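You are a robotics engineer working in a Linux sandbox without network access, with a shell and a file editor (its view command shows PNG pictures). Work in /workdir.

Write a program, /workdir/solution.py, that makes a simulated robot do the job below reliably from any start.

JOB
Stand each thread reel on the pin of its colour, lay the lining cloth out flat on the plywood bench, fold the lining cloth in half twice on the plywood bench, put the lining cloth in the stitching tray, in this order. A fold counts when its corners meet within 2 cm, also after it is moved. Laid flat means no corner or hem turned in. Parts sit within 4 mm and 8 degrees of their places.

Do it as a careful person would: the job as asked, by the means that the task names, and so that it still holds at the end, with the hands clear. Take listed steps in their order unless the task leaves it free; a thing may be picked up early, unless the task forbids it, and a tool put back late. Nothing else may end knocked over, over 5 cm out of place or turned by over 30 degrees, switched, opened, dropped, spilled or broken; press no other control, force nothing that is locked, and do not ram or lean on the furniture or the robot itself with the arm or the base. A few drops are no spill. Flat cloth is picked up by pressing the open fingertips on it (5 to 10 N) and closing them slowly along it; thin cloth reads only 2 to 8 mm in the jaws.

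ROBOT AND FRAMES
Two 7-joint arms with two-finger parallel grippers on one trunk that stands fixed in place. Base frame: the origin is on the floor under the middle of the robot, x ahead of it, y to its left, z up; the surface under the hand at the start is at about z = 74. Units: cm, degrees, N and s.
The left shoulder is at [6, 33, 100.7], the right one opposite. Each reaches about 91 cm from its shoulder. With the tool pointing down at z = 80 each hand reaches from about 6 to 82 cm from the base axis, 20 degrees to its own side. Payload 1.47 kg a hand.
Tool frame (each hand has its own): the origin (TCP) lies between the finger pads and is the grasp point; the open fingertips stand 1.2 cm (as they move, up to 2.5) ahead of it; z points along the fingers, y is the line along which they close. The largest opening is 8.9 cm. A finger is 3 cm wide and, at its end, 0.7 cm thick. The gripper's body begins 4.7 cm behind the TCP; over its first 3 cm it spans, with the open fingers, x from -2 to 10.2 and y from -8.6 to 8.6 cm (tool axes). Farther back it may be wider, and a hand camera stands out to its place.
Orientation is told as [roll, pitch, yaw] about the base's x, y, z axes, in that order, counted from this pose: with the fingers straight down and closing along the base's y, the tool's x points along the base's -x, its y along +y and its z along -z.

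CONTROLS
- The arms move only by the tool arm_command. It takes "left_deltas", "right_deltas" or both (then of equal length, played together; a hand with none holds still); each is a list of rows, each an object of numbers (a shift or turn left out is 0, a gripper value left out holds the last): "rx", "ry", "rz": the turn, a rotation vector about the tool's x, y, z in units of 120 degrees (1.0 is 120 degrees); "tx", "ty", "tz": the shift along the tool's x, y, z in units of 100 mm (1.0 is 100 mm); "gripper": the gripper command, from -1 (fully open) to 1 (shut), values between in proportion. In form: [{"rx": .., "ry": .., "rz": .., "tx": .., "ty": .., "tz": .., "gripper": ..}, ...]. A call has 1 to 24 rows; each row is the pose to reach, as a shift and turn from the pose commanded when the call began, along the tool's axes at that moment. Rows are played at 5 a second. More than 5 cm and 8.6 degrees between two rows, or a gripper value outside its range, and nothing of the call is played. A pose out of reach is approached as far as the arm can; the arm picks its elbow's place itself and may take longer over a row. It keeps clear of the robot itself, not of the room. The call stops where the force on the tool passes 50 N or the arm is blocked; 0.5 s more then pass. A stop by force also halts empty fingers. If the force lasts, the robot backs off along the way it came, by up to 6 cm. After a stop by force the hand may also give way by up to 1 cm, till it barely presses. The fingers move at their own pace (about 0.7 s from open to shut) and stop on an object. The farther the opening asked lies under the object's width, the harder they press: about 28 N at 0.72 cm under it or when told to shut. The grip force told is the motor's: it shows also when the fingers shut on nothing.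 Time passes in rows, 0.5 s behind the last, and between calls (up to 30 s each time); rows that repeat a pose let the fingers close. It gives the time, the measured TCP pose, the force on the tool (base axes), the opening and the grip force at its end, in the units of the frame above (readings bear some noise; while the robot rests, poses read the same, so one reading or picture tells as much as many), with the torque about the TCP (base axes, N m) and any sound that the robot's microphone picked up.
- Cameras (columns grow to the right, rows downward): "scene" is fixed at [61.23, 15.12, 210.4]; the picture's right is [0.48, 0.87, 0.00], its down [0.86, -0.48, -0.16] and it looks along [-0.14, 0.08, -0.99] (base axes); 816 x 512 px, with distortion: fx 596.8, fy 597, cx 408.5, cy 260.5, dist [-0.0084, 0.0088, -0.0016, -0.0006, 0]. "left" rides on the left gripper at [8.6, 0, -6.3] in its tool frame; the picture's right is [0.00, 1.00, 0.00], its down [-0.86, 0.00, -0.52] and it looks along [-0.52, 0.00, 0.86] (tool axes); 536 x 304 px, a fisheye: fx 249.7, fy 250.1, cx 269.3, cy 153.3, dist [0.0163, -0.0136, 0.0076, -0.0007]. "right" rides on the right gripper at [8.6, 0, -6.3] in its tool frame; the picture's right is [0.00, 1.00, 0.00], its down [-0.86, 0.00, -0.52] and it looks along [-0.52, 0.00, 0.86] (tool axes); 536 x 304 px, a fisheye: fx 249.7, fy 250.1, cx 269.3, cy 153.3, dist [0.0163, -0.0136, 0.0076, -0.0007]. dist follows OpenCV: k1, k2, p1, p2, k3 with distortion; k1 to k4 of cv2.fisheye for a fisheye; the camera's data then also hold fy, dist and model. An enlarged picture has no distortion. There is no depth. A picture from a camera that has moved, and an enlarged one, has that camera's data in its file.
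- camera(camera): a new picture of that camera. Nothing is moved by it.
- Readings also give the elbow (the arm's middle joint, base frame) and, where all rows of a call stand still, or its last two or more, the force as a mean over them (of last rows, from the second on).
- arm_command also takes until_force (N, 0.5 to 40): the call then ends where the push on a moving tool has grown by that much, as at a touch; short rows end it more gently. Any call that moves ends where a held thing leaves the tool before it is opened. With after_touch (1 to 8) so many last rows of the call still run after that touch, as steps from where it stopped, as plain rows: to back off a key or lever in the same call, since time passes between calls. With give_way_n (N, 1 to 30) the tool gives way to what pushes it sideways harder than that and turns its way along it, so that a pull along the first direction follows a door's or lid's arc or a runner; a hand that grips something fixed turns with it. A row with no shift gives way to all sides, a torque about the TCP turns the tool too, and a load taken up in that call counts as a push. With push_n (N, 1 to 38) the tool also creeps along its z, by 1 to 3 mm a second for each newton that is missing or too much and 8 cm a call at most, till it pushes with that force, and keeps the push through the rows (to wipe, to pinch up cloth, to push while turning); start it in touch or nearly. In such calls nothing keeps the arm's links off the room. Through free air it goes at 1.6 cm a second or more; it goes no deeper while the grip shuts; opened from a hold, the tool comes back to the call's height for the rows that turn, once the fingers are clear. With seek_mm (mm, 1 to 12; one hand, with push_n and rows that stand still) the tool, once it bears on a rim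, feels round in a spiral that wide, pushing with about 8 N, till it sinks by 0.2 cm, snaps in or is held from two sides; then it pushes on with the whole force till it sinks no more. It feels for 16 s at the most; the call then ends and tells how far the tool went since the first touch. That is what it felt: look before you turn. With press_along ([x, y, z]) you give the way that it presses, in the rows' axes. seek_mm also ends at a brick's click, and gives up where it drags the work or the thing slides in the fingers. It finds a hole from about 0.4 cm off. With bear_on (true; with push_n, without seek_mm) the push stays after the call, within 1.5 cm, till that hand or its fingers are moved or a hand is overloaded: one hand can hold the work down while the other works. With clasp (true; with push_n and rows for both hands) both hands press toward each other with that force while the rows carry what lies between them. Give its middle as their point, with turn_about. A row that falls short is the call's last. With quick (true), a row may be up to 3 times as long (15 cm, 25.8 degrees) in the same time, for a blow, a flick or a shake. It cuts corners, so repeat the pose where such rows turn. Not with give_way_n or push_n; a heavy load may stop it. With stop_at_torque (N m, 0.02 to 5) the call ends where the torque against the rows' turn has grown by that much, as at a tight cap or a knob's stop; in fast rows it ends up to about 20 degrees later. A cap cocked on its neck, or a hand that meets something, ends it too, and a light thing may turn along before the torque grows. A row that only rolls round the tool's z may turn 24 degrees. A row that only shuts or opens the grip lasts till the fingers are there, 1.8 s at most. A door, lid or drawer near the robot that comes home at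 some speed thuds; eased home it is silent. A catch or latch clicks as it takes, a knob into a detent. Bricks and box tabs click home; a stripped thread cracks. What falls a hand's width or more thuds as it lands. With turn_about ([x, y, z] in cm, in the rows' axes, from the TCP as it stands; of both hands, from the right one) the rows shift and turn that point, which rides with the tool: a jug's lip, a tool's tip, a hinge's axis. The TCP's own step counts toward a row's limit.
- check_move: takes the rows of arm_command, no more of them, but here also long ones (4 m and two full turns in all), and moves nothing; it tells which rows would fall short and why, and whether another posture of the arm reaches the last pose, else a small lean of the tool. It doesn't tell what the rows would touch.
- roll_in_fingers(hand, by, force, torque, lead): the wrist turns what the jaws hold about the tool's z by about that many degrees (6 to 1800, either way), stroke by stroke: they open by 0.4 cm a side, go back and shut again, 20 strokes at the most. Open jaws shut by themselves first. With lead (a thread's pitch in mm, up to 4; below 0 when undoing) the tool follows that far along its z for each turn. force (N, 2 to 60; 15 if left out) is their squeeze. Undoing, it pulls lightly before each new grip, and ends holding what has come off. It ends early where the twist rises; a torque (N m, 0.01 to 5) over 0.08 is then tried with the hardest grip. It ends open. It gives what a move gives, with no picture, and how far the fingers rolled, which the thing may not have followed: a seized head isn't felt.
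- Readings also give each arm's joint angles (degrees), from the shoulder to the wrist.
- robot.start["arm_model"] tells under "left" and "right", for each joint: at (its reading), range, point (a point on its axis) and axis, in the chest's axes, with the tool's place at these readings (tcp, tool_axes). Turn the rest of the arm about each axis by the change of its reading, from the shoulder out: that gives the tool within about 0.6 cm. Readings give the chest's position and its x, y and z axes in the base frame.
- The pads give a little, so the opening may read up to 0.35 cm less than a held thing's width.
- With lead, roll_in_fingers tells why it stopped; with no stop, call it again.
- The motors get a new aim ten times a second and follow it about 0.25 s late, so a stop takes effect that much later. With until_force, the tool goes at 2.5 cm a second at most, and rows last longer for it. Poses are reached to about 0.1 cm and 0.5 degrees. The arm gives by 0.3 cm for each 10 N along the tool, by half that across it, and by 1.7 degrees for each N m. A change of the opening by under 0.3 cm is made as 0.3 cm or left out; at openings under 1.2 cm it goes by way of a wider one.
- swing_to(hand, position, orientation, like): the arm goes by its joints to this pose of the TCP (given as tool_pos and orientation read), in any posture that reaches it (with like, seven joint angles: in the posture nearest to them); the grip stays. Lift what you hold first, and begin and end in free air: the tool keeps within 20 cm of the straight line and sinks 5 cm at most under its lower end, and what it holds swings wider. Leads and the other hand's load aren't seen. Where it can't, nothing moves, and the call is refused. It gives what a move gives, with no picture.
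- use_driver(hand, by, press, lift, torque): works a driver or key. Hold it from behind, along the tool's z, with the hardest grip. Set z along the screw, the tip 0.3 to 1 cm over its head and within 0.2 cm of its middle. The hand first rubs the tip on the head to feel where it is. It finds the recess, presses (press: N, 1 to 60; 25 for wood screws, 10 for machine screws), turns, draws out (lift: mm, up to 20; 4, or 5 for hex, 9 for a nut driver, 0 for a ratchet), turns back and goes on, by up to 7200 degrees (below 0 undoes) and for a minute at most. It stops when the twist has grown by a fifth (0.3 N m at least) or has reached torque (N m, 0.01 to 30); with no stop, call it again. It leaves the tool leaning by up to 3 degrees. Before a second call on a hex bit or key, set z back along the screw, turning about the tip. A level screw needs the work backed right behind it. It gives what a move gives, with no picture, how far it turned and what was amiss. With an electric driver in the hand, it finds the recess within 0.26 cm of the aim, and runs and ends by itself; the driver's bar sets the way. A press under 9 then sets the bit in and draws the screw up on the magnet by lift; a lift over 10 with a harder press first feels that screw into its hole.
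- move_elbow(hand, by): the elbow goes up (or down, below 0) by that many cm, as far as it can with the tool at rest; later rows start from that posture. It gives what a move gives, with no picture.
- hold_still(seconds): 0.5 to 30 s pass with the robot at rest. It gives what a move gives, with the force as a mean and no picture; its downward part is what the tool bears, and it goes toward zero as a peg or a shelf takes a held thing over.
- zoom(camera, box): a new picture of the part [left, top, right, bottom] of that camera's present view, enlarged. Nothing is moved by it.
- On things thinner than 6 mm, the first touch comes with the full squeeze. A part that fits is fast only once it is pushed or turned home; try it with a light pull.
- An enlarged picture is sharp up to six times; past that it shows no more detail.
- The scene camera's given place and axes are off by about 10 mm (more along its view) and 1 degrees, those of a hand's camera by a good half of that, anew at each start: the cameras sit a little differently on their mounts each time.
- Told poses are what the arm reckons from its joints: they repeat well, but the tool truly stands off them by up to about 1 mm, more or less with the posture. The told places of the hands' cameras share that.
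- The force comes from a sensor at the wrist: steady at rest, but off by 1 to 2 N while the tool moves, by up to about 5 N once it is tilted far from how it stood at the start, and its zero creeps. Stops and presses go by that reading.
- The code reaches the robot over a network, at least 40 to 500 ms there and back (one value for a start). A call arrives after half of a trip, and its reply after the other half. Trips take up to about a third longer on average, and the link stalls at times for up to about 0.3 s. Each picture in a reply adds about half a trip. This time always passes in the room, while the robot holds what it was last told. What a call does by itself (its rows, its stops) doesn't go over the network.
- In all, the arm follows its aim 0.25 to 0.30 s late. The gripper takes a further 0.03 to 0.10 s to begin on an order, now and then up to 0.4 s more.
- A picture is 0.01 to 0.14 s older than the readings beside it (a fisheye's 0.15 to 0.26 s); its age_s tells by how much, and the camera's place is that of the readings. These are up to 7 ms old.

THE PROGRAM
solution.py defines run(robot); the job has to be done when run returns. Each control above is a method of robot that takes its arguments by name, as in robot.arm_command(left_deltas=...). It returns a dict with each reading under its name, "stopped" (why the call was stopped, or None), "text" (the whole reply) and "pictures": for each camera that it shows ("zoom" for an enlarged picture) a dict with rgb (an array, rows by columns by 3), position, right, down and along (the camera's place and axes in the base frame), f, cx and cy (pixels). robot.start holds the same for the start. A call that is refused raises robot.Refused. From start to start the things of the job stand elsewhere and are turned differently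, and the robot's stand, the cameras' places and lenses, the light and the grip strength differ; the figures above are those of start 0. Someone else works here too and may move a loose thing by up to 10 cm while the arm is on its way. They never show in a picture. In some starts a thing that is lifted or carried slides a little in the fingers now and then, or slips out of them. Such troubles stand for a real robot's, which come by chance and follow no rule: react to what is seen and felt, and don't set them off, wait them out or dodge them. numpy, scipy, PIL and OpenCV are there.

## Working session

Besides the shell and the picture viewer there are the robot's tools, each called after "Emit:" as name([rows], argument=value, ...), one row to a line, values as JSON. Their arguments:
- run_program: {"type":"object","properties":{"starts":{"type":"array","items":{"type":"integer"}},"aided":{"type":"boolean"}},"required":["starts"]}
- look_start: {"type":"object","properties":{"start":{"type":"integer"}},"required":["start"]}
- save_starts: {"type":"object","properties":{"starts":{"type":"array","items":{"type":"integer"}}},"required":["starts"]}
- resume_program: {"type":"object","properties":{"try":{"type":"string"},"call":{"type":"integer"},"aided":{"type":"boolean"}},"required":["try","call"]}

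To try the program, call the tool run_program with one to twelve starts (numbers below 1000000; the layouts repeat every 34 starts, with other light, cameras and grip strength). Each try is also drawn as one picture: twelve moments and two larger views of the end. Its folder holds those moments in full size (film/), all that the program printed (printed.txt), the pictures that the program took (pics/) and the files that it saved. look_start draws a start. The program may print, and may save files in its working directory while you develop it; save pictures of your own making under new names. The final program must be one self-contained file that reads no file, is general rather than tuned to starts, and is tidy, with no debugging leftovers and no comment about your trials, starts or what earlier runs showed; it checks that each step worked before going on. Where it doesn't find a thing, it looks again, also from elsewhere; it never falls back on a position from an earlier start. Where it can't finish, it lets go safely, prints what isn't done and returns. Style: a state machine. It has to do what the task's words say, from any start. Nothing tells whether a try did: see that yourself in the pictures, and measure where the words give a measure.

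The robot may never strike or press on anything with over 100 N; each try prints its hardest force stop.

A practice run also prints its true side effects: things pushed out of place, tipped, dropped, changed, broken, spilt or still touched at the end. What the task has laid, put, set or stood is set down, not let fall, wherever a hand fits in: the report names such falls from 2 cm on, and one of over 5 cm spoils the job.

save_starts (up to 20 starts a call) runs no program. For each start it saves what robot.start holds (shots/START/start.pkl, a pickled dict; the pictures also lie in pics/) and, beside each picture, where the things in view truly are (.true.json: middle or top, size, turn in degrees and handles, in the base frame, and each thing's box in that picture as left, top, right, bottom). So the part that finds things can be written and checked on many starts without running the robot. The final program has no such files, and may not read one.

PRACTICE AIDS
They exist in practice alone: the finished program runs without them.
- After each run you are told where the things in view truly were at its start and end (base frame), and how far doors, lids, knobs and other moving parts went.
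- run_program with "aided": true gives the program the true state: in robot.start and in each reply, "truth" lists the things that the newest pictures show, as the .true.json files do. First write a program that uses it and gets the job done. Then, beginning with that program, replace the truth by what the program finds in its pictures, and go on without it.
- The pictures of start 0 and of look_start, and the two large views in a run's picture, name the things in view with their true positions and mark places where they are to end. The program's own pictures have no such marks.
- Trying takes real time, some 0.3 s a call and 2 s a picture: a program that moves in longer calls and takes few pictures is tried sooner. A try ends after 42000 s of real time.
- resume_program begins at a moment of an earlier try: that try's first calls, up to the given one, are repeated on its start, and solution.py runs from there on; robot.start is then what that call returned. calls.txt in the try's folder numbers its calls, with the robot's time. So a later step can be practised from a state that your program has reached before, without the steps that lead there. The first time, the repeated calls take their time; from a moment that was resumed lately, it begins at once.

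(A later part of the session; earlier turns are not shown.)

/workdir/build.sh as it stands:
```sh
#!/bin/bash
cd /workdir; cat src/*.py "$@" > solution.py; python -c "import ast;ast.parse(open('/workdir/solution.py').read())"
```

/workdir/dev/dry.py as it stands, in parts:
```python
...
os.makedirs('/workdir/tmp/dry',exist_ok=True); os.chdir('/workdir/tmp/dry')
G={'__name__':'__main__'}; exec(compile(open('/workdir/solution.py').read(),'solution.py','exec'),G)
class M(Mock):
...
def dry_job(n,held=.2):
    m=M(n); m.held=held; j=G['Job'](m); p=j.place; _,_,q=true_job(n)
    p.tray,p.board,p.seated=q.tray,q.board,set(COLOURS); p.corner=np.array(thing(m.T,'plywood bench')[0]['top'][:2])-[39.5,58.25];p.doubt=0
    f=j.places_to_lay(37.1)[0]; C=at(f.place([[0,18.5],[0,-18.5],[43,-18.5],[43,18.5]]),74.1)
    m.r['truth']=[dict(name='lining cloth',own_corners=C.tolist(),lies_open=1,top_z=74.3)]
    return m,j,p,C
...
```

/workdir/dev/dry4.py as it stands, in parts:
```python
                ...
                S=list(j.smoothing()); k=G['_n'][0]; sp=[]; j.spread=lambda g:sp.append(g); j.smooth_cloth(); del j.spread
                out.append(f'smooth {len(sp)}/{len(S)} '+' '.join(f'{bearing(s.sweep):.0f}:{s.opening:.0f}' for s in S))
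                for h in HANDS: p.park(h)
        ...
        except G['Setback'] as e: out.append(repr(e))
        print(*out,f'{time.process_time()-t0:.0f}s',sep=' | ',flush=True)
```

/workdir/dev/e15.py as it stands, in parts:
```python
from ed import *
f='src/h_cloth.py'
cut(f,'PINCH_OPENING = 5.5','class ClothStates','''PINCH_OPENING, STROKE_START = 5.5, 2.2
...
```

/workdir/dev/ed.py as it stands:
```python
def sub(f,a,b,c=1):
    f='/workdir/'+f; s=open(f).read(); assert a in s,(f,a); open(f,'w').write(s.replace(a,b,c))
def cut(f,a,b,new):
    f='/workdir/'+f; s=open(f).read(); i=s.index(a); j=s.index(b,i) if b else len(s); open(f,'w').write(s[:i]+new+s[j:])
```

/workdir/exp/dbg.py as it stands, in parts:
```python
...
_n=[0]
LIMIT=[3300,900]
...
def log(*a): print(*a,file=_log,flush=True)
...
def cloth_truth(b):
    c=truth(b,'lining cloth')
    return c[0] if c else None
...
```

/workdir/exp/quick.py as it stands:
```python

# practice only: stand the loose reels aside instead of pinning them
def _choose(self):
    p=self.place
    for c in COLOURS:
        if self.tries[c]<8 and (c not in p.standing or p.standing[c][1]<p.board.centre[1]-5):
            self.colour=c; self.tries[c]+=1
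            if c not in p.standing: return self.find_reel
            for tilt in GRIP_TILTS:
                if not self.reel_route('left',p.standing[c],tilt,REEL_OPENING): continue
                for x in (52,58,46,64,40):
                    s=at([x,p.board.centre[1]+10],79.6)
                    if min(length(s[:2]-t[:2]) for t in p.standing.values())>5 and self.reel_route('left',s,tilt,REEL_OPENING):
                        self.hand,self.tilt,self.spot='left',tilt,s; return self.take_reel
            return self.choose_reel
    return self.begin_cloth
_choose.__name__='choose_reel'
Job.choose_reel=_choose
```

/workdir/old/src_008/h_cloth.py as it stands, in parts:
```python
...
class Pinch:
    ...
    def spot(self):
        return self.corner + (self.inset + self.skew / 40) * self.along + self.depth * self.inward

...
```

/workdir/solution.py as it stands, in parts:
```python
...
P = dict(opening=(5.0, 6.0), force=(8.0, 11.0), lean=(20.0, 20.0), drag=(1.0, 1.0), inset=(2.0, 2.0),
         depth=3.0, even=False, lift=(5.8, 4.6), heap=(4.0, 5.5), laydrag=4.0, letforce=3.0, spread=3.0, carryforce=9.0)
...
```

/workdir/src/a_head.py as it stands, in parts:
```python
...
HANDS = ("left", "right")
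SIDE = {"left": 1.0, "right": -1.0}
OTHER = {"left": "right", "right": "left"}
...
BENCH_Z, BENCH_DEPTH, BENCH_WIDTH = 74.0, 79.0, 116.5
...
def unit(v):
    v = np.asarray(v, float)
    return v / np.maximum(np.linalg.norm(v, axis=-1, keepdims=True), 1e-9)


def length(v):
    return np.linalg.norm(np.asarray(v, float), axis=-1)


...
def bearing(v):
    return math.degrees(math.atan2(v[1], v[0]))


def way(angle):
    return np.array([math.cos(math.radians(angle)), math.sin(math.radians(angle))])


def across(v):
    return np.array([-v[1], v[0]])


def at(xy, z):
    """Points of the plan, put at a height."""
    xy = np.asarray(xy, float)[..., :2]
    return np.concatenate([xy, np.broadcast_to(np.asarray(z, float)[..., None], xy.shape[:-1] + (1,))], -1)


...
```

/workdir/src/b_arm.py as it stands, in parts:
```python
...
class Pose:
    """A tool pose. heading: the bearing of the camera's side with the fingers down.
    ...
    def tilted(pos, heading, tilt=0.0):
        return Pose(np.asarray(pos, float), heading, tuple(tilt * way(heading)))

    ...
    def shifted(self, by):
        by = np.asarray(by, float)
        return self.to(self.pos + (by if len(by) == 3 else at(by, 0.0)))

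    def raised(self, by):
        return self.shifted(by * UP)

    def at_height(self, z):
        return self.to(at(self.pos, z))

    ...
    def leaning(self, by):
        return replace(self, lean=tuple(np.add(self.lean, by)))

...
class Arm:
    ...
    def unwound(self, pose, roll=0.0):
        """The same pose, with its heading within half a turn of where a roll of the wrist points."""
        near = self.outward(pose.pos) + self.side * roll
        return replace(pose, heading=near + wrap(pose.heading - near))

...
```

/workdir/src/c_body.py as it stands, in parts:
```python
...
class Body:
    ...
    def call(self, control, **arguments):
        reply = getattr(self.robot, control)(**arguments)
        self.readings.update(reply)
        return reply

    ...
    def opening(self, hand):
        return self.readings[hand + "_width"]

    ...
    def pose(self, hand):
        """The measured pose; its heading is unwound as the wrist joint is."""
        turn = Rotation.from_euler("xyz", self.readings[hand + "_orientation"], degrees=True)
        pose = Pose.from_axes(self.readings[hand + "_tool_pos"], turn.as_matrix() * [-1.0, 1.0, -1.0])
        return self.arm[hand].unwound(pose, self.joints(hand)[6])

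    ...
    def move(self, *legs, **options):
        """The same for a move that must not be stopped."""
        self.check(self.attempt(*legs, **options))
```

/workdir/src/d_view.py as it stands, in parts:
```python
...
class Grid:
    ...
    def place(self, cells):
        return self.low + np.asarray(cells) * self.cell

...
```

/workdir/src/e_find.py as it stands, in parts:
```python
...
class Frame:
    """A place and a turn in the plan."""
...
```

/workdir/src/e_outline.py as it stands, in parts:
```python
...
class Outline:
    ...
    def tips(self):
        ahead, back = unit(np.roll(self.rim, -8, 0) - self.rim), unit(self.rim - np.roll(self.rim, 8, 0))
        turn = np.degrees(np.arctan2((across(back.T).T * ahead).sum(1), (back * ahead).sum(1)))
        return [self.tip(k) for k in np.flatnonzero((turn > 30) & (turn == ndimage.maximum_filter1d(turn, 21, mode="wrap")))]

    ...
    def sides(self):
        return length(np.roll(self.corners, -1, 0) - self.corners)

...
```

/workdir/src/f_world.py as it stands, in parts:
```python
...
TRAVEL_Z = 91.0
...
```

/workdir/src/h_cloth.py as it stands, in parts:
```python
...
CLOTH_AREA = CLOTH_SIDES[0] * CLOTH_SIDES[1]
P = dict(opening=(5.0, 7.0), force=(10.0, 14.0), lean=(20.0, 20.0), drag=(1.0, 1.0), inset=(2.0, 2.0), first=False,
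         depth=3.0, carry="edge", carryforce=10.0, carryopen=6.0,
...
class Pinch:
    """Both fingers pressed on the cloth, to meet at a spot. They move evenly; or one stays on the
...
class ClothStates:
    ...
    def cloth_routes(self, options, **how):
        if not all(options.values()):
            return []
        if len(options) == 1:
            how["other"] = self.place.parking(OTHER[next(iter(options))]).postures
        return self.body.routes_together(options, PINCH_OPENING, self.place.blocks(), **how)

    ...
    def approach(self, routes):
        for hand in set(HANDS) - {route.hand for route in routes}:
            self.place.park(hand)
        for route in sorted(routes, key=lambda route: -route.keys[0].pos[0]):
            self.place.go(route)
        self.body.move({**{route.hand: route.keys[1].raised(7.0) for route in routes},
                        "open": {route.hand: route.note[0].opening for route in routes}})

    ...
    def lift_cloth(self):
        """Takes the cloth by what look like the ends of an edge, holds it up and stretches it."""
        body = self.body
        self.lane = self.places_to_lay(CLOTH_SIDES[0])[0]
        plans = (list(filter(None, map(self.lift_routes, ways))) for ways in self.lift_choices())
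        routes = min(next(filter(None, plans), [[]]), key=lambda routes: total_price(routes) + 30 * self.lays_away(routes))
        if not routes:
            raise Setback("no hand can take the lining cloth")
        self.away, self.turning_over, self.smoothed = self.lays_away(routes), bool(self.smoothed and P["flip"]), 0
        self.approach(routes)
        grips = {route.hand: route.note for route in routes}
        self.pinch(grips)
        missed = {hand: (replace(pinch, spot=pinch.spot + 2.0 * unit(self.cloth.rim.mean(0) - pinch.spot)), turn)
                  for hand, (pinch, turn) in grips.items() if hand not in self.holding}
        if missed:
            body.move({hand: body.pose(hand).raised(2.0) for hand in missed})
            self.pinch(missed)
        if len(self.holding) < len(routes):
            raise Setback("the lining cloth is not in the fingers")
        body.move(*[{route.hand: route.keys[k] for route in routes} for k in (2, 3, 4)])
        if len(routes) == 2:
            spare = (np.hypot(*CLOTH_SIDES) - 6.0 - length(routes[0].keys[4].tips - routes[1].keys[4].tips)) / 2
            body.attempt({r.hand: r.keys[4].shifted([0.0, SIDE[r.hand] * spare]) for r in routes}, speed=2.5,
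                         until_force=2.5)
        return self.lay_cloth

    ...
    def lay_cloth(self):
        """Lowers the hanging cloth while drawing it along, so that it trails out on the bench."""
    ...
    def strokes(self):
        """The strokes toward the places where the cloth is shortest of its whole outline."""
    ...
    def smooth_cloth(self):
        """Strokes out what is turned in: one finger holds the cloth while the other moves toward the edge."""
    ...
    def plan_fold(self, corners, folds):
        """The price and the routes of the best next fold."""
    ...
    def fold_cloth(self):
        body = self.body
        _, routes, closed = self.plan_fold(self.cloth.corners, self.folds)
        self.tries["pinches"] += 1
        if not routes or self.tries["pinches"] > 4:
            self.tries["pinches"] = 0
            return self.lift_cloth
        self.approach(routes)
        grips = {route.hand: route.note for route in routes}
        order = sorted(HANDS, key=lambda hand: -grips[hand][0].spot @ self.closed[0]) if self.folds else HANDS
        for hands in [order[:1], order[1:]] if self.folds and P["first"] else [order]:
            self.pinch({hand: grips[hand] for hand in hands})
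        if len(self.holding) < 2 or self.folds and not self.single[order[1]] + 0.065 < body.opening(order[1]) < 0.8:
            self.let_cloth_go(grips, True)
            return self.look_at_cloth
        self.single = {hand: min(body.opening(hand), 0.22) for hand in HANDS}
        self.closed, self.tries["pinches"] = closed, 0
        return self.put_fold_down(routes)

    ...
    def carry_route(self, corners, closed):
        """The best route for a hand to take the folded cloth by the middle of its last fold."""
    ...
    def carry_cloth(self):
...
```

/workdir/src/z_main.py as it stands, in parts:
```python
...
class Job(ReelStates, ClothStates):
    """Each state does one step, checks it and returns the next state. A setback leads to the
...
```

```bash
cd /workdir && cat > dev/dry3.py <<'E'
from dry import *
import types
class Fake:
    def __init__(s,C): s.C=np.array(C,np.float32)
    def tones_at(s,P):
        m=np.ones(P.shape[:-1],bool); C=s.C
        sg=np.sign(np.cross(C[1]-C[0],C[2]-C[1]))
        for a,b in zip(C,np.roll(C,-1,0)): m&=sg*((b-a)[0]*(P[...,1]-a[1])-(b-a)[1]*(P[...,0]-a[0]))>0
        return np.stack([m*0+.5,m*.84,m*0.],-1).astype(np.float32)
def outline(C): return G['Outline'](Fake(C),C.min(0)-4,C.max(0)+4)
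def stretchy(j):
    at_=j.body.attempt
    def att(*legs,**o):
        if o.get('until_force')==2.5: legs=[{h:j.body.pose(h).shifted([0,SIDE[h]*1.5]) for h in HANDS}]
        return at_(*legs,**o)
    j.body.attempt=att
def park(p):
    for h in HANDS: p.park(h)
if __name__=='__main__':
  for n in map(int,sys.argv[1:]):
    m,j,p,C=dry_job(n,.4); C=C[:,:2]; out=[n]; t0=time.process_time(); stretchy(j)
    try:
        # a flat cloth with a corner turned in
        D=np.array([C[0],C[1],C[2]+5*unit(C[1]-C[2]),C[2]+5*unit(C[3]-C[2]),C[3]])
        park(p); j.cloth=outline(D); S=j.strokes(); k=[]; st=j.stroke; j.stroke=lambda g:(k.append(g),st(g)); j.smooth_cloth(); out.append(f'smooth {len(k)}/{len(S)} '+' '.join(f'{bearing(s.sweep):.0f}:{s.opening:.0f}' for s in S))
        for sm in (1,0):
            park(p); j.smoothed=sm; j.lift_cloth(); out.append('lift '+' '.join(f'{g[0].spot.round()}{"B" if g[0].step is None else "S"}' for g in j.holding.values())+f' away{j.away}'); j.lay_cloth(); out.append(f'lay w{j.way_laid[1]:.0f} away{j.way_laid[2]} d{j.way_laid[3]}')
        j.cloth=outline(C); j.folds=0; j.closed=[]
        for f in (0,1):
            park(p); m.held=(.2,.4)[f]
            pr,R,cl=j.plan_fold(j.cloth.corners,f)
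            if not R: out.append('NOFOLD'); break
            j.plan_fold=lambda *a:(pr,R,cl); j.fold_cloth(); del j.plan_fold
            a,b=[r.keys[-3].tips[:2] for r in R]; half=length(a-b)/2+2; hang=R[0].keys[2].tips[2]-75
            C=Frame((a+b)/2,bearing(-cl[-1])).place([(-1.5,-half),(hang-1.5,-half),(hang-1.5,half),(-1.5,half)])
            out.append(f'f{f} {pr:.0f} in{bearing(R[0].note[0].sweep):.0f} way{bearing(-cl[-1]):.0f} {2*half:.0f}x{hang:.0f}')
            j.cloth=outline(C); j.folds=f+1
        else:
            park(p)
            r=j.carry_route(j.cloth.corners,j.closed); out.append(f'carry {r and (r.hand,round(r.price))}'); j.carry_cloth()
    except G['Setback'] as e: out.append(repr(e))
    print(*out,f'{time.process_time()-t0:.0f}s',sep=' | ',flush=True)
E
./build.sh exp/dbg.py && cd dev && cat par.sh && (timeout 500 python dry3.py 10 9 13 2>&1 | tail -20 | cut -c1-400)
```

```text
#!/bin/bash
# run a script over layouts 0..33 on two cores
cd /workdir/dev; export OMP_NUM_THREADS=1 OPENBLAS_NUM_THREADS=1
timeout 400 python $1 $(seq 0 16) > ../tmp/m1 2>&1 &
timeout 400 python $1 $(seq 17 33) > ../tmp/m2 2>&1; wait; cat ../tmp/m1 ../tmp/m2
/workdir/dev/dry3.py:7: DeprecationWarning: Arrays of 2-dimensional vectors are deprecated. Use arrays of 3-dimensional vectors instead. (deprecated in NumPy 2.0)
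  sg=np.sign(np.cross(C[1]-C[0],C[2]-C[1]))
10 | smooth 1/1 135:9 | lift [30. -3.]B [30. 30.]B awayTrue | lay w32 awayTrue d5.0 | lift [30. -3.]B [30. 30.]B awayFalse | lay w32 awayFalse d5.0 | f0 30 in-180 way0 37x21 | f1 18 in90 way90 21x19 | carry ('right', 6) | 13s
9 | smooth 1/1 135:9 | lift [ 30. -10.]B [30. 23.]B awayTrue | lay w32 awayTrue d5.0 | lift [ 30. -10.]B [30. 23.]B awayFalse | lay w32 awayFalse d5.0 | f0 13 in-180 way-180 37x21 | f1 17 in90 way-90 21x19 | carry ('right', 6) | 13s
13 | smooth 1/1 135:9 | lift [30.  0.]B [30. 33.]B awayTrue | lay w32 awayTrue d5.0 | lift [30.  0.]B [30. 33.]B awayFalse | lay w32 awayFalse d5.0 | f0 30 in-180 way0 37x21 | f1 18 in90 way-90 21x19 | carry ('left', 5) | 14s
```

```bash
cd /workdir/dev && sed -i 's/sg=np.sign(np.cross(C\[1\]-C\[0\],C\[2\]-C\[1\]))/sg=np.sign(across(C[1]-C[0])@(C[2]-C[1]))/' dry3.py && ./par.sh dry3.py 2>&1 | sed 's/smooth 1\/1 135:9 | //; s/away/a/g' | cut -c1-230
```

```text
0 | smooth 1/1 141:9 | lift [36. 25.]B [31. 57.]B aTrue | lay w32 aFalse d-8.0 | lift [36. 25.]B [31. 57.]B aFalse | lay w32 aFalse d-8.0 | f0 53 in-172 way8 37x22 | NOFOLD | 8s
1 | lift [30. -2.]B [30. 31.]B aTrue | lay w32 aTrue d5.0 | lift [30. -2.]B [30. 31.]B aFalse | lay w32 aFalse d5.0 | f0 30 in-180 way0 37x21 | f1 19 in90 way90 21x19 | carry ('right', 9) | 17s
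2 | lift [30. -7.]B [30. 26.]B aTrue | lay w32 aTrue d5.0 | lift [30. -7.]B [30. 26.]B aFalse | lay w32 aFalse d5.0 | f0 16 in-180 way-180 37x21 | f1 22 in90 way90 21x19 | carry ('right', 13) | 16s
3 | smooth 1/1 141:9 | lift [36. -4.]B [31. 28.]B aTrue | lay w32 aTrue d5.0 | lift [36. -4.]B [31. 28.]B aFalse | lay w32 aFalse d5.0 | f0 26 in-172 way-172 37x21 | f1 20 in98 way-82 21x19 | carry ('right', 17) | 17s
4 | lift [30.  3.]B [30. 36.]B aTrue | lay w32 aTrue d5.0 | lift [30.  3.]B [30. 36.]B aFalse | lay w32 aFalse d5.0 | f0 30 in-180 way0 37x21 | f1 20 in90 way90 21x18 | carry ('right', 4) | 16s
5 | smooth 1/1 145:9 | lift [34. -6.]B [27. 26.]B aTrue | lay w32 aTrue d5.0 | lift [34. -6.]B [27. 26.]B aFalse | lay w32 aFalse d5.0 | f0 34 in-168 way12 37x22 | f1 139 in102 way-78 21x19 | carry None | 25s
6 | lift [30. -5.]B [30. 28.]B aTrue | lay w32 aTrue d5.0 | lift [30. -5.]B [30. 28.]B aFalse | lay w32 aFalse d5.0 | f0 30 in-180 way0 37x21 | f1 19 in90 way-90 21x19 | carry ('right', 1) | 17s
7 | smooth 1/1 128:9 | lift [ 29. -10.]B [33. 23.]S aTrue | lay w32 aTrue d5.0 | lift [ 29. -10.]B [33. 23.]S aFalse | lay w32 aFalse d5.0 | f0 45 in176 way-4 37x21 | f1 24 in-94 way-94 21x19 | carry ('right', 4) | 20s
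8 | lift [30. -5.]B [30. 28.]B aTrue | lay w32 aTrue d5.0 | lift [30. -5.]B [30. 28.]B aFalse | lay w32 aFalse d5.0 | f0 30 in-180 way0 37x21 | f1 25 in90 way-90 21x19 | carry ('right', 8) | 17s
9 | lift [ 30. -10.]B [30. 23.]B aTrue | lay w32 aTrue d5.0 | lift [ 30. -10.]B [30. 23.]B aFalse | lay w32 aFalse d5.0 | f0 13 in-180 way-180 37x21 | f1 17 in90 way-90 21x19 | carry ('right', 6) | 15s
10 | lift [30. -3.]B [30. 30.]B aTrue | lay w32 aTrue d5.0 | lift [30. -3.]B [30. 30.]B aFalse | lay w32 aFalse d5.0 | f0 30 in-180 way0 37x21 | f1 18 in90 way90 21x19 | carry ('right', 6) | 15s
11 | lift [30.  1.]B [30. 34.]B aTrue | lay w32 aTrue d5.0 | lift [30.  1.]B [30. 34.]B aFalse | lay w32 aFalse d5.0 | f0 30 in-180 way0 37x21 | f1 21 in90 way90 21x18 | carry ('right', 10) | 16s
12 | smooth 1/1 145:9 | lift [ 39. -10.]B [32. 22.]B aTrue | lay w32 aTrue d5.0 | lift [ 39. -10.]B [32. 22.]B aFalse | lay w32 aFalse d5.0 | f0 7 in-168 way-168 37x21 | f1 139 in102 way-78 21x19 | carry None | 22s
13 | lift [30.  0.]B [30. 33.]B aTrue | lay w32 aTrue d5.0 | lift [30.  0.]B [30. 33.]B aFalse | lay w32 aFalse d5.0 | f0 30 in-180 way0 37x21 | f1 18 in90 way-90 21x19 | carry ('left', 5) | 16s
Traceback (most recent call last):
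  File "/workdir/dev/dry3.py", line 33, in <module>
    j.plan_fold=lambda *a:(pr,R,cl); j.fold_cloth(); del j.plan_fold
                                     ~~~~~~~~~~~~^^
  File "solution.py", line 2108, in fold_cloth
    return self.put_fold_down(routes)
           ~~~~~~~~~~~~~~~~~~^^^^^^^^
  File "solution.py", line 2086, in put_fold_down
    body.move(low, {**down, "speed": 6.0}, speed=12.0)
    ~~~~~~~~~^^^^^^^^^^^^^^^^^^^^^^^^^^^^^^^^^^^^^^^^^
  File "solution.py", line 569, in move
    self.check(self.attempt(*legs, **options))
               ~~~~~~~~~~~~^^^^^^^^^^^^^^^^^^
  File "/workdir/dev/dry3.py", line 15, in att
    return at_(*legs,**o)
  File "solution.py", line 565, in attempt
    return self.play(tracks, **options)
           ~~~~~~~~~^^^^^^^^^^^^^^^^^^^
  File "solution.py", line 534, in play
    reply = self.call("arm_command", **rows, **options)
  File "solution.py", line 2223, in _logged
    log('WATCHDOG'); raise _Watchdog()
                     ^^^^^^^^^^^^^^^^^
_Watchdog
17 | lift [30. -6.]B [30. 27.]B aTrue | lay w32 aTrue d5.0 | lift [30. -6.]B [30. 27.]B aFalse | lay w32 aFalse d5.0 | f0 18 in-180 way-180 37x21 | f1 19 in90 way90 21x19 | carry ('right', 11) | 19s
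18 | smooth 1/1 146:9 | lift [34. -8.]B [32. 24.]B aTrue | lay w32 aTrue d5.0 | lift [34. -8.]B [32. 24.]B aFalse | lay w32 aFalse d5.0 | f0 17 in-176 way-176 37x21 | f1 25 in94 way-86 21x19 | carry ('right', 37) | 18s
19 | lift [30.  2.]B [30. 35.]B aTrue | lay w32 aTrue d5.0 | lift [30.  2.]B [30. 35.]B aFalse | lay w32 aFalse d5.0 | f0 30 in-180 way0 37x21 | f1 19 in90 way-90 21x18 | carry ('right', 2) | 17s
20 | lift [30. -7.]B [30. 26.]B aTrue | lay w32 aTrue d5.0 | lift [30. -7.]B [30. 26.]B aFalse | lay w32 aFalse d5.0 | f0 16 in-180 way-180 37x21 | f1 18 in90 way90 21x19 | carry ('right', 6) | 15s
21 | smooth 1/1 146:9 | lift [34.  2.]B [32. 35.]B aTrue | lay w32 aTrue d5.0 | lift [34.  2.]B [32. 35.]B aFalse | lay w32 aFalse d5.0 | f0 27 in-176 way4 37x22 | f1 18 in94 way94 21x19 | carry ('right', 5) | 16s
22 | lift [ 30. -11.]B [30. 22.]B aTrue | lay w32 aTrue d5.0 | lift [ 30. -11.]B [30. 22.]B aFalse | lay w32 aFalse d5.0 | f0 7 in-180 way-180 37x21 | f1 18 in90 way90 21x19 | carry ('right', 6) | 15s
23 | smooth 1/1 146:9 | lift [29. 21.]B [68. 24.]B aTrue | lay w32 aTrue d0.0 | lift [29. 21.]B [68. 24.]B aFalse | lay w32 aFalse d5.0 | f0 39 in94 way-86 43x19 | f1 47 in-176 way-141 18x22 | carry ('right', 3) | 26s
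24 | smooth 1/1 146:9 | lift [34. -8.]B [32. 25.]B aTrue | lay w32 aTrue d5.0 | lift [34. -8.]B [32. 25.]B aFalse | lay w32 aFalse d5.0 | f0 7 in-176 way-176 37x21 | f1 17 in94 way-86 21x19 | carry ('right', 6) | 17s
25 | lift [ 30. -13.]B [30. 20.]B aTrue | lay w32 aTrue d5.0 | lift [ 30. -13.]B [30. 20.]B aFalse | lay w32 aFalse d5.0 | f0 7 in-180 way-180 37x21 | f1 17 in90 way90 21x19 | carry ('right', 5) | 14s
26 | lift [30.  2.]B [30. 35.]B aTrue | lay w32 aTrue d5.0 | lift [30.  2.]B [30. 35.]B aFalse | lay w32 aFalse d5.0 | f0 30 in-180 way0 37x21 | f1 19 in90 way90 21x18 | carry ('right', 4) | 16s
27 | lift [30. -5.]B [30. 28.]B aTrue | lay w32 aTrue d5.0 | lift [30. -5.]B [30. 28.]B aFalse | lay w32 aFalse d5.0 | f0 30 in-180 way0 37x21 | f1 24 in90 way-90 21x19 | carry ('right', 4) | 17s
28 | lift [30.  0.]B [30. 33.]B aTrue | lay w32 aTrue d5.0 | lift [30.  0.]B [30. 33.]B aFalse | lay w32 aFalse d5.0 | f0 30 in-180 way0 37x21 | f1 27 in90 way-90 21x19 | carry ('left', 41) | 18s
29 | lift [30. -4.]B [30. 29.]B aTrue | lay w32 aTrue d5.0 | lift [30. -4.]B [30. 29.]B aFalse | lay w32 aFalse d5.0 | f0 30 in-180 way0 37x21 | f1 18 in90 way90 21x19 | carry ('right', 4) | 17s
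30 | lift [30.  4.]B [30. 37.]B aTrue | lay w32 aTrue d5.0 | lift [30.  4.]B [30. 37.]B aFalse | lay w32 aFalse d5.0 | f0 30 in-180 way0 37x21 | f1 19 in90 way-90 21x18 | carry ('left', 1) | 15s
Traceback (most recent call last):
  File "/workdir/dev/dry3.py", line 25, in <module>
    park(p); j.cloth=outline(D); S=j.strokes(); k=[]; st=j.stroke; j.stroke=lambda g:(k.append(g),st(g)); j.smooth_cloth(); out.append(f'smooth {len(k)}/{len(S)} '+' '.join(f'{bearing(s.sweep):.0f}:{s.opening:.0f}' for s in S))
                                                                                                          ~~~~~~~~~~~~~~^^
  File "solution.py", line 2025, in smooth_cloth
    self.place.go(route)
    ~~~~~~~~~~~~~^^^^^^^
  File "solution.py", line 1164, in go
    self.body.travel(route, self.overall())
    ~~~~~~~~~~~~~~~~^^^^^^^^^^^^^^^^^^^^^^^
  File "solution.py", line 515, in travel
    self.swing(hand, end[0])
    ~~~~~~~~~~^^^^^^^^^^^^^^
  File "solution.py", line 488, in swing
    return self.check(self.call("swing_to", hand=hand, position=pos[-1].tolist(),
                      ~~~~~~~~~^^^^^^^^^^^^^^^^^^^^^^^^^^^^^^^^^^^^^^^^^^^^^^^^^^
  File "solution.py", line 2223, in _logged
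    log('WATCHDOG'); raise _Watchdog()
                     ^^^^^^^^^^^^^^^^^
_Watchdog
```

```bash
cd /workdir && python - <<'E'
import sys; sys.path.insert(0,'dev')
from ed import *
sub('src/h_cloth.py','''            self.pinch({hand: grips[hand] for hand in hands})
''','''            self.pinch({hand: grips[hand] for hand in hands})
            if len(hands) == 1 and hands[0] == order[0] and P["prelift"]:
                body.move({order[0]: body.pose(order[0]).raised(P["prelift"])}, speed=8.0)
''')
sub('src/h_cloth.py','first=False,','first=False, prelift=0.0,')
E
cat > exp/x5.py <<'E'

LIMIT[:]=[6000,3000]
_rng=np.random.default_rng()
_c=lambda *a:a[_rng.integers(len(a))]
def draw():
    c=_c
    P.update(opening=(c(4.5,5.5),c(6.,8.5,8.5)),force=(10.,c(8.,14.)),lean=(c(0.,20.,35.),c(0.,20.,35.)),drag=(c(0.,1.),c(0.,1.)),inset=(2.,c(1.2,2.)),
             first=c(True,True,False),prelift=c(0.,5.),carryforce=c(10.,16.),carryopen=c(6.,8.5),corner=c(2.6,3.4),bisect=c(True,True,False),heapbisect=c(False,False,True),
             iron=c(True,True,False),laydrag=c(3.,6.),flip=True,step=c(-.15,0.),rows=11)
    log('PARAM',P)
draw()
_tf=open('trials.jsonl','w')
_tried=[False]
def _opts(self,hand,pinch,outboard,tilt):
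    out=[]
    for side,more in itertools.product((90,-90),(0,7,-7,16,-16)):
        turn=self.body.arm[hand].unwound(Pose.tilted(at(pinch.spot,BENCH_Z),bearing(pinch.sweep)+side,more).leaning(-tilt*outboard))
        g=pinch.pose(turn,pinch.opening,BENCH_Z)
        out.append((3*abs(more)+10*(way(turn.heading)@outboard<0),[g.at_height(TRAVEL_Z),g,g.raised(6)],(pinch,turn)))
    return out
def trial_cloth(self):
    c=_c; body=self.body
    inward=unit(self.closed[0]); depth=self.cloth.sides.min()
    todo=[float(x) for x in _rng.permutation([-11.4,-5.7,5.7,11.4])]+(['a','b'] if _rng.random()<.35 else [])
    for off in todo:
        T=np.array(cloth_truth(body)['own_corners'])[:,:2]; o=np.argsort(T@across(inward)); a,b=T[o[:2]].mean(0),T[o[2:]].mean(0)
        edge=unit(b-a); inw=across(edge)*np.sign(across(edge)@inward)
        v=dict(kind=c('along','along','along','along','first','first','out','diag'),opening=c(5.,6.5,8.5),force=c(6.,10.,20.),tilt=c(0,0,18),inset=c(.5,1.2,2.,4.),rows=c(4,11,11,20),step=c(None,None,0.),off=off,prelift=0.,corner=0)
        if isinstance(off,str):
            p,e=(a,edge) if off=='a' else (b,-edge)
            v.update(kind=c('cbis','cbis','cout','calong'),tilt=0,corner=c(2.6,3.4),step=None); h=unit(inw+e)
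            if v['kind']=='cbis': v['opening']=2*v['corner']-1; pinch=Pinch(p+v['corner']*h,across(h),v['opening'],v['force'],2)
            elif v['kind']=='cout': v.update(opening=5.5,step=0.); pinch=Pinch(p+2*e+4*inw,inw,5.5,v['force'],2,0.)
            else: v.update(opening=5.5,step=0.); pinch=Pinch(p+4*e+2*inw,e,5.5,v['force'],2,0.)
            outboard=-h
        else:
            base=(a+b)/2+off*edge; outboard=-inw
            if v['kind']=='first': v.update(tilt=0,step=None,prelift=c(0.,5.),inset=c(1.2,2.))
            if v['tilt']: v['inset']=c(1.7,2.5)
            if v['kind'] in('along','first'): pinch=Pinch(base+v['inset']*inw,edge,v['opening'],v['force'],2,v['step'])
            else:
                s=inw if v['kind']=='out' else unit(inw+edge*np.sign(-off)); v.update(tilt=0,step=0.,inset=c(2.,3.5)); v['opening']=(v['inset']+1.5)/(s@inw)+(1.5 if v['kind']=='diag' else 0)
                pinch=Pinch(base+v['inset']*inw,s,v['opening'],v['force'],2,0.)
        if v['kind']=='first':
            other=Pinch(base+(depth-2.)*inw,edge,v['opening'],10.,2)
            plans=[self.cloth_routes({h:_opts(self,h,pinch,outboard,0),OTHER[h]:_opts(self,OTHER[h],other,inw,0)}) for h in HANDS]
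        else: plans=[self.cloth_routes({h:_opts(self,h,pinch,outboard,v['tilt'])}) for h in HANDS]
        routes=min(filter(None,plans),key=total_price,default=None)
        if not routes: log('  TRIAL noroute',v); continue
        self.approach(routes); grips={r.hand:r.note for r in routes}; hand=[h for h in grips if grips[h][0] is pinch][0]
        if len(routes)==2:
            self.pinch({OTHER[hand]:grips[OTHER[hand]]}); v['wother']=body.opening(OTHER[hand])
            if v['prelift']: body.move({OTHER[hand]:body.pose(OTHER[hand]).raised(v['prelift'])},speed=8.)
        P['rows']=v['rows']; self.pinch({hand:grips[hand]}); P['rows']=11
        v.update(w0=body.opening(hand),n=_n[0],hand=hand,cam=float(way(grips[hand][1].heading)@outboard),lean=float(length(grips[hand][1].lean)),T0=T.tolist(),spot=pinch.spot.tolist(),inw=inw.tolist())
        body.move({hand:body.pose(hand).raised(4.),'wait':.2},speed=8.)
        v.update(w1=body.opening(hand),T1=cloth_truth(body)['own_corners']); body.call('camera',camera=hand); v['pic']=_n[0]
        _tf.write(_json.dumps(v)+'\n'); _tf.flush(); log('  TRIAL',v['kind'],v['w0'],v['w1'])
        body.move({h:p.pose(t,0.,BENCH_Z+.7) for h,(p,t) in grips.items()},speed=8.)
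        self.holding={}
        legs=[{**{h:p.pose(t,o,z) for h,(p,t) in grips.items()},'open':dict.fromkeys(grips,o),'speed':3.} for o,z in [(2.2,BENCH_Z+.7),*[(o,BENCH_Z) for o in np.linspace(2.2,min(pinch.opening+.4,8.9),6)]]]
        body.move(*legs,{h:p.pose(t,pinch.opening,BENCH_Z+3) for h,(p,t) in grips.items()},{h:p.pose(t,pinch.opening,TRAVEL_Z-2) for h,(p,t) in grips.items()})
    return self.look_at_cloth
Job.trial_cloth=trial_cloth
_look=Job.look_at_cloth
def _look2(self):
    n=_look(self)
    if n is None: log('DONE'); self.closed,self.smoothed,n=[],0,self.lift_cloth
    if self.folds==0: _tried[0]=_rng.random()<.4
    if self.folds==1 and not _tried[0]: _tried[0]=True; n=self.trial_cloth
    draw()
    return n
_look2.__name__='look_at_cloth'
Job.look_at_cloth=_look2
MOST_SECONDS=9000
E
./build.sh exp/dbg.py exp/quick.py exp/x5.py && cd dev && cat > /workdir/dev/dry5.py <<'E'
from dry3 import *
for n in map(int,sys.argv[1:]):
  for rep in range(3):
    m,j,p,C=dry_job(n,.4); C=C[:,:2]; park(p)
    C=np.array([C[0],C[1],(C[1]+C[2])/2,(C[0]+C[3])/2])+[5,0]; j.cloth=outline(C); j.closed=[np.array([-1.,0])]; j.folds=1
    m.r['truth'][0]['own_corners']=at(C[[2,3,3,2]],74.2).tolist(); t0=time.process_time()
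    j.trial_cloth(); j.single=dict(left=.2,right=.2); park(p); G['draw'](); j.fold_cloth(); print(n,time.process_time()-t0)
E
timeout 300 python dry5.py 10 9 2>&1 | tail; grep -c TRIAL ../tmp/dry/log.txt; grep noroute ../tmp/dry/log.txt | cut -c1-200; head -c 600 ../tmp/dry/trials.jsonl
```

```text
10 3.9975120239999997
10 6.13719508
10 3.9649254189999983
9 6.414386705000002
9 4.460835709999998
9 4.584128582000002
28
{"kind": "along", "opening": 5.0, "force": 6.0, "tilt": 0, "inset": 1.2, "rows": 11, "step": null, "off": 11.4, "prelift": 0.0, "corner": 0, "w0": 0.4, "n": 6, "hand": "left", "cam": 1.0, "lean": 0.0, "T0": [[54.5, -5.049999999999997], [54.5, 31.950000000000003], [54.5, 31.950000000000003], [54.5, -5.049999999999997]], "spot": [53.3, 2.0500000000000025], "inw": [-1.0, -0.0], "w1": 0.4, "T1": [[54.5, -5.049999999999997, 74.2], [54.5, 31.950000000000003, 74.2], [54.5, 31.950000000000003, 74.2], [54.5, -5.049999999999997, 74.2]], "pic": 8}
{"kind": "along", "opening": 8.5, "force": 6.0, "tilt": 0
```

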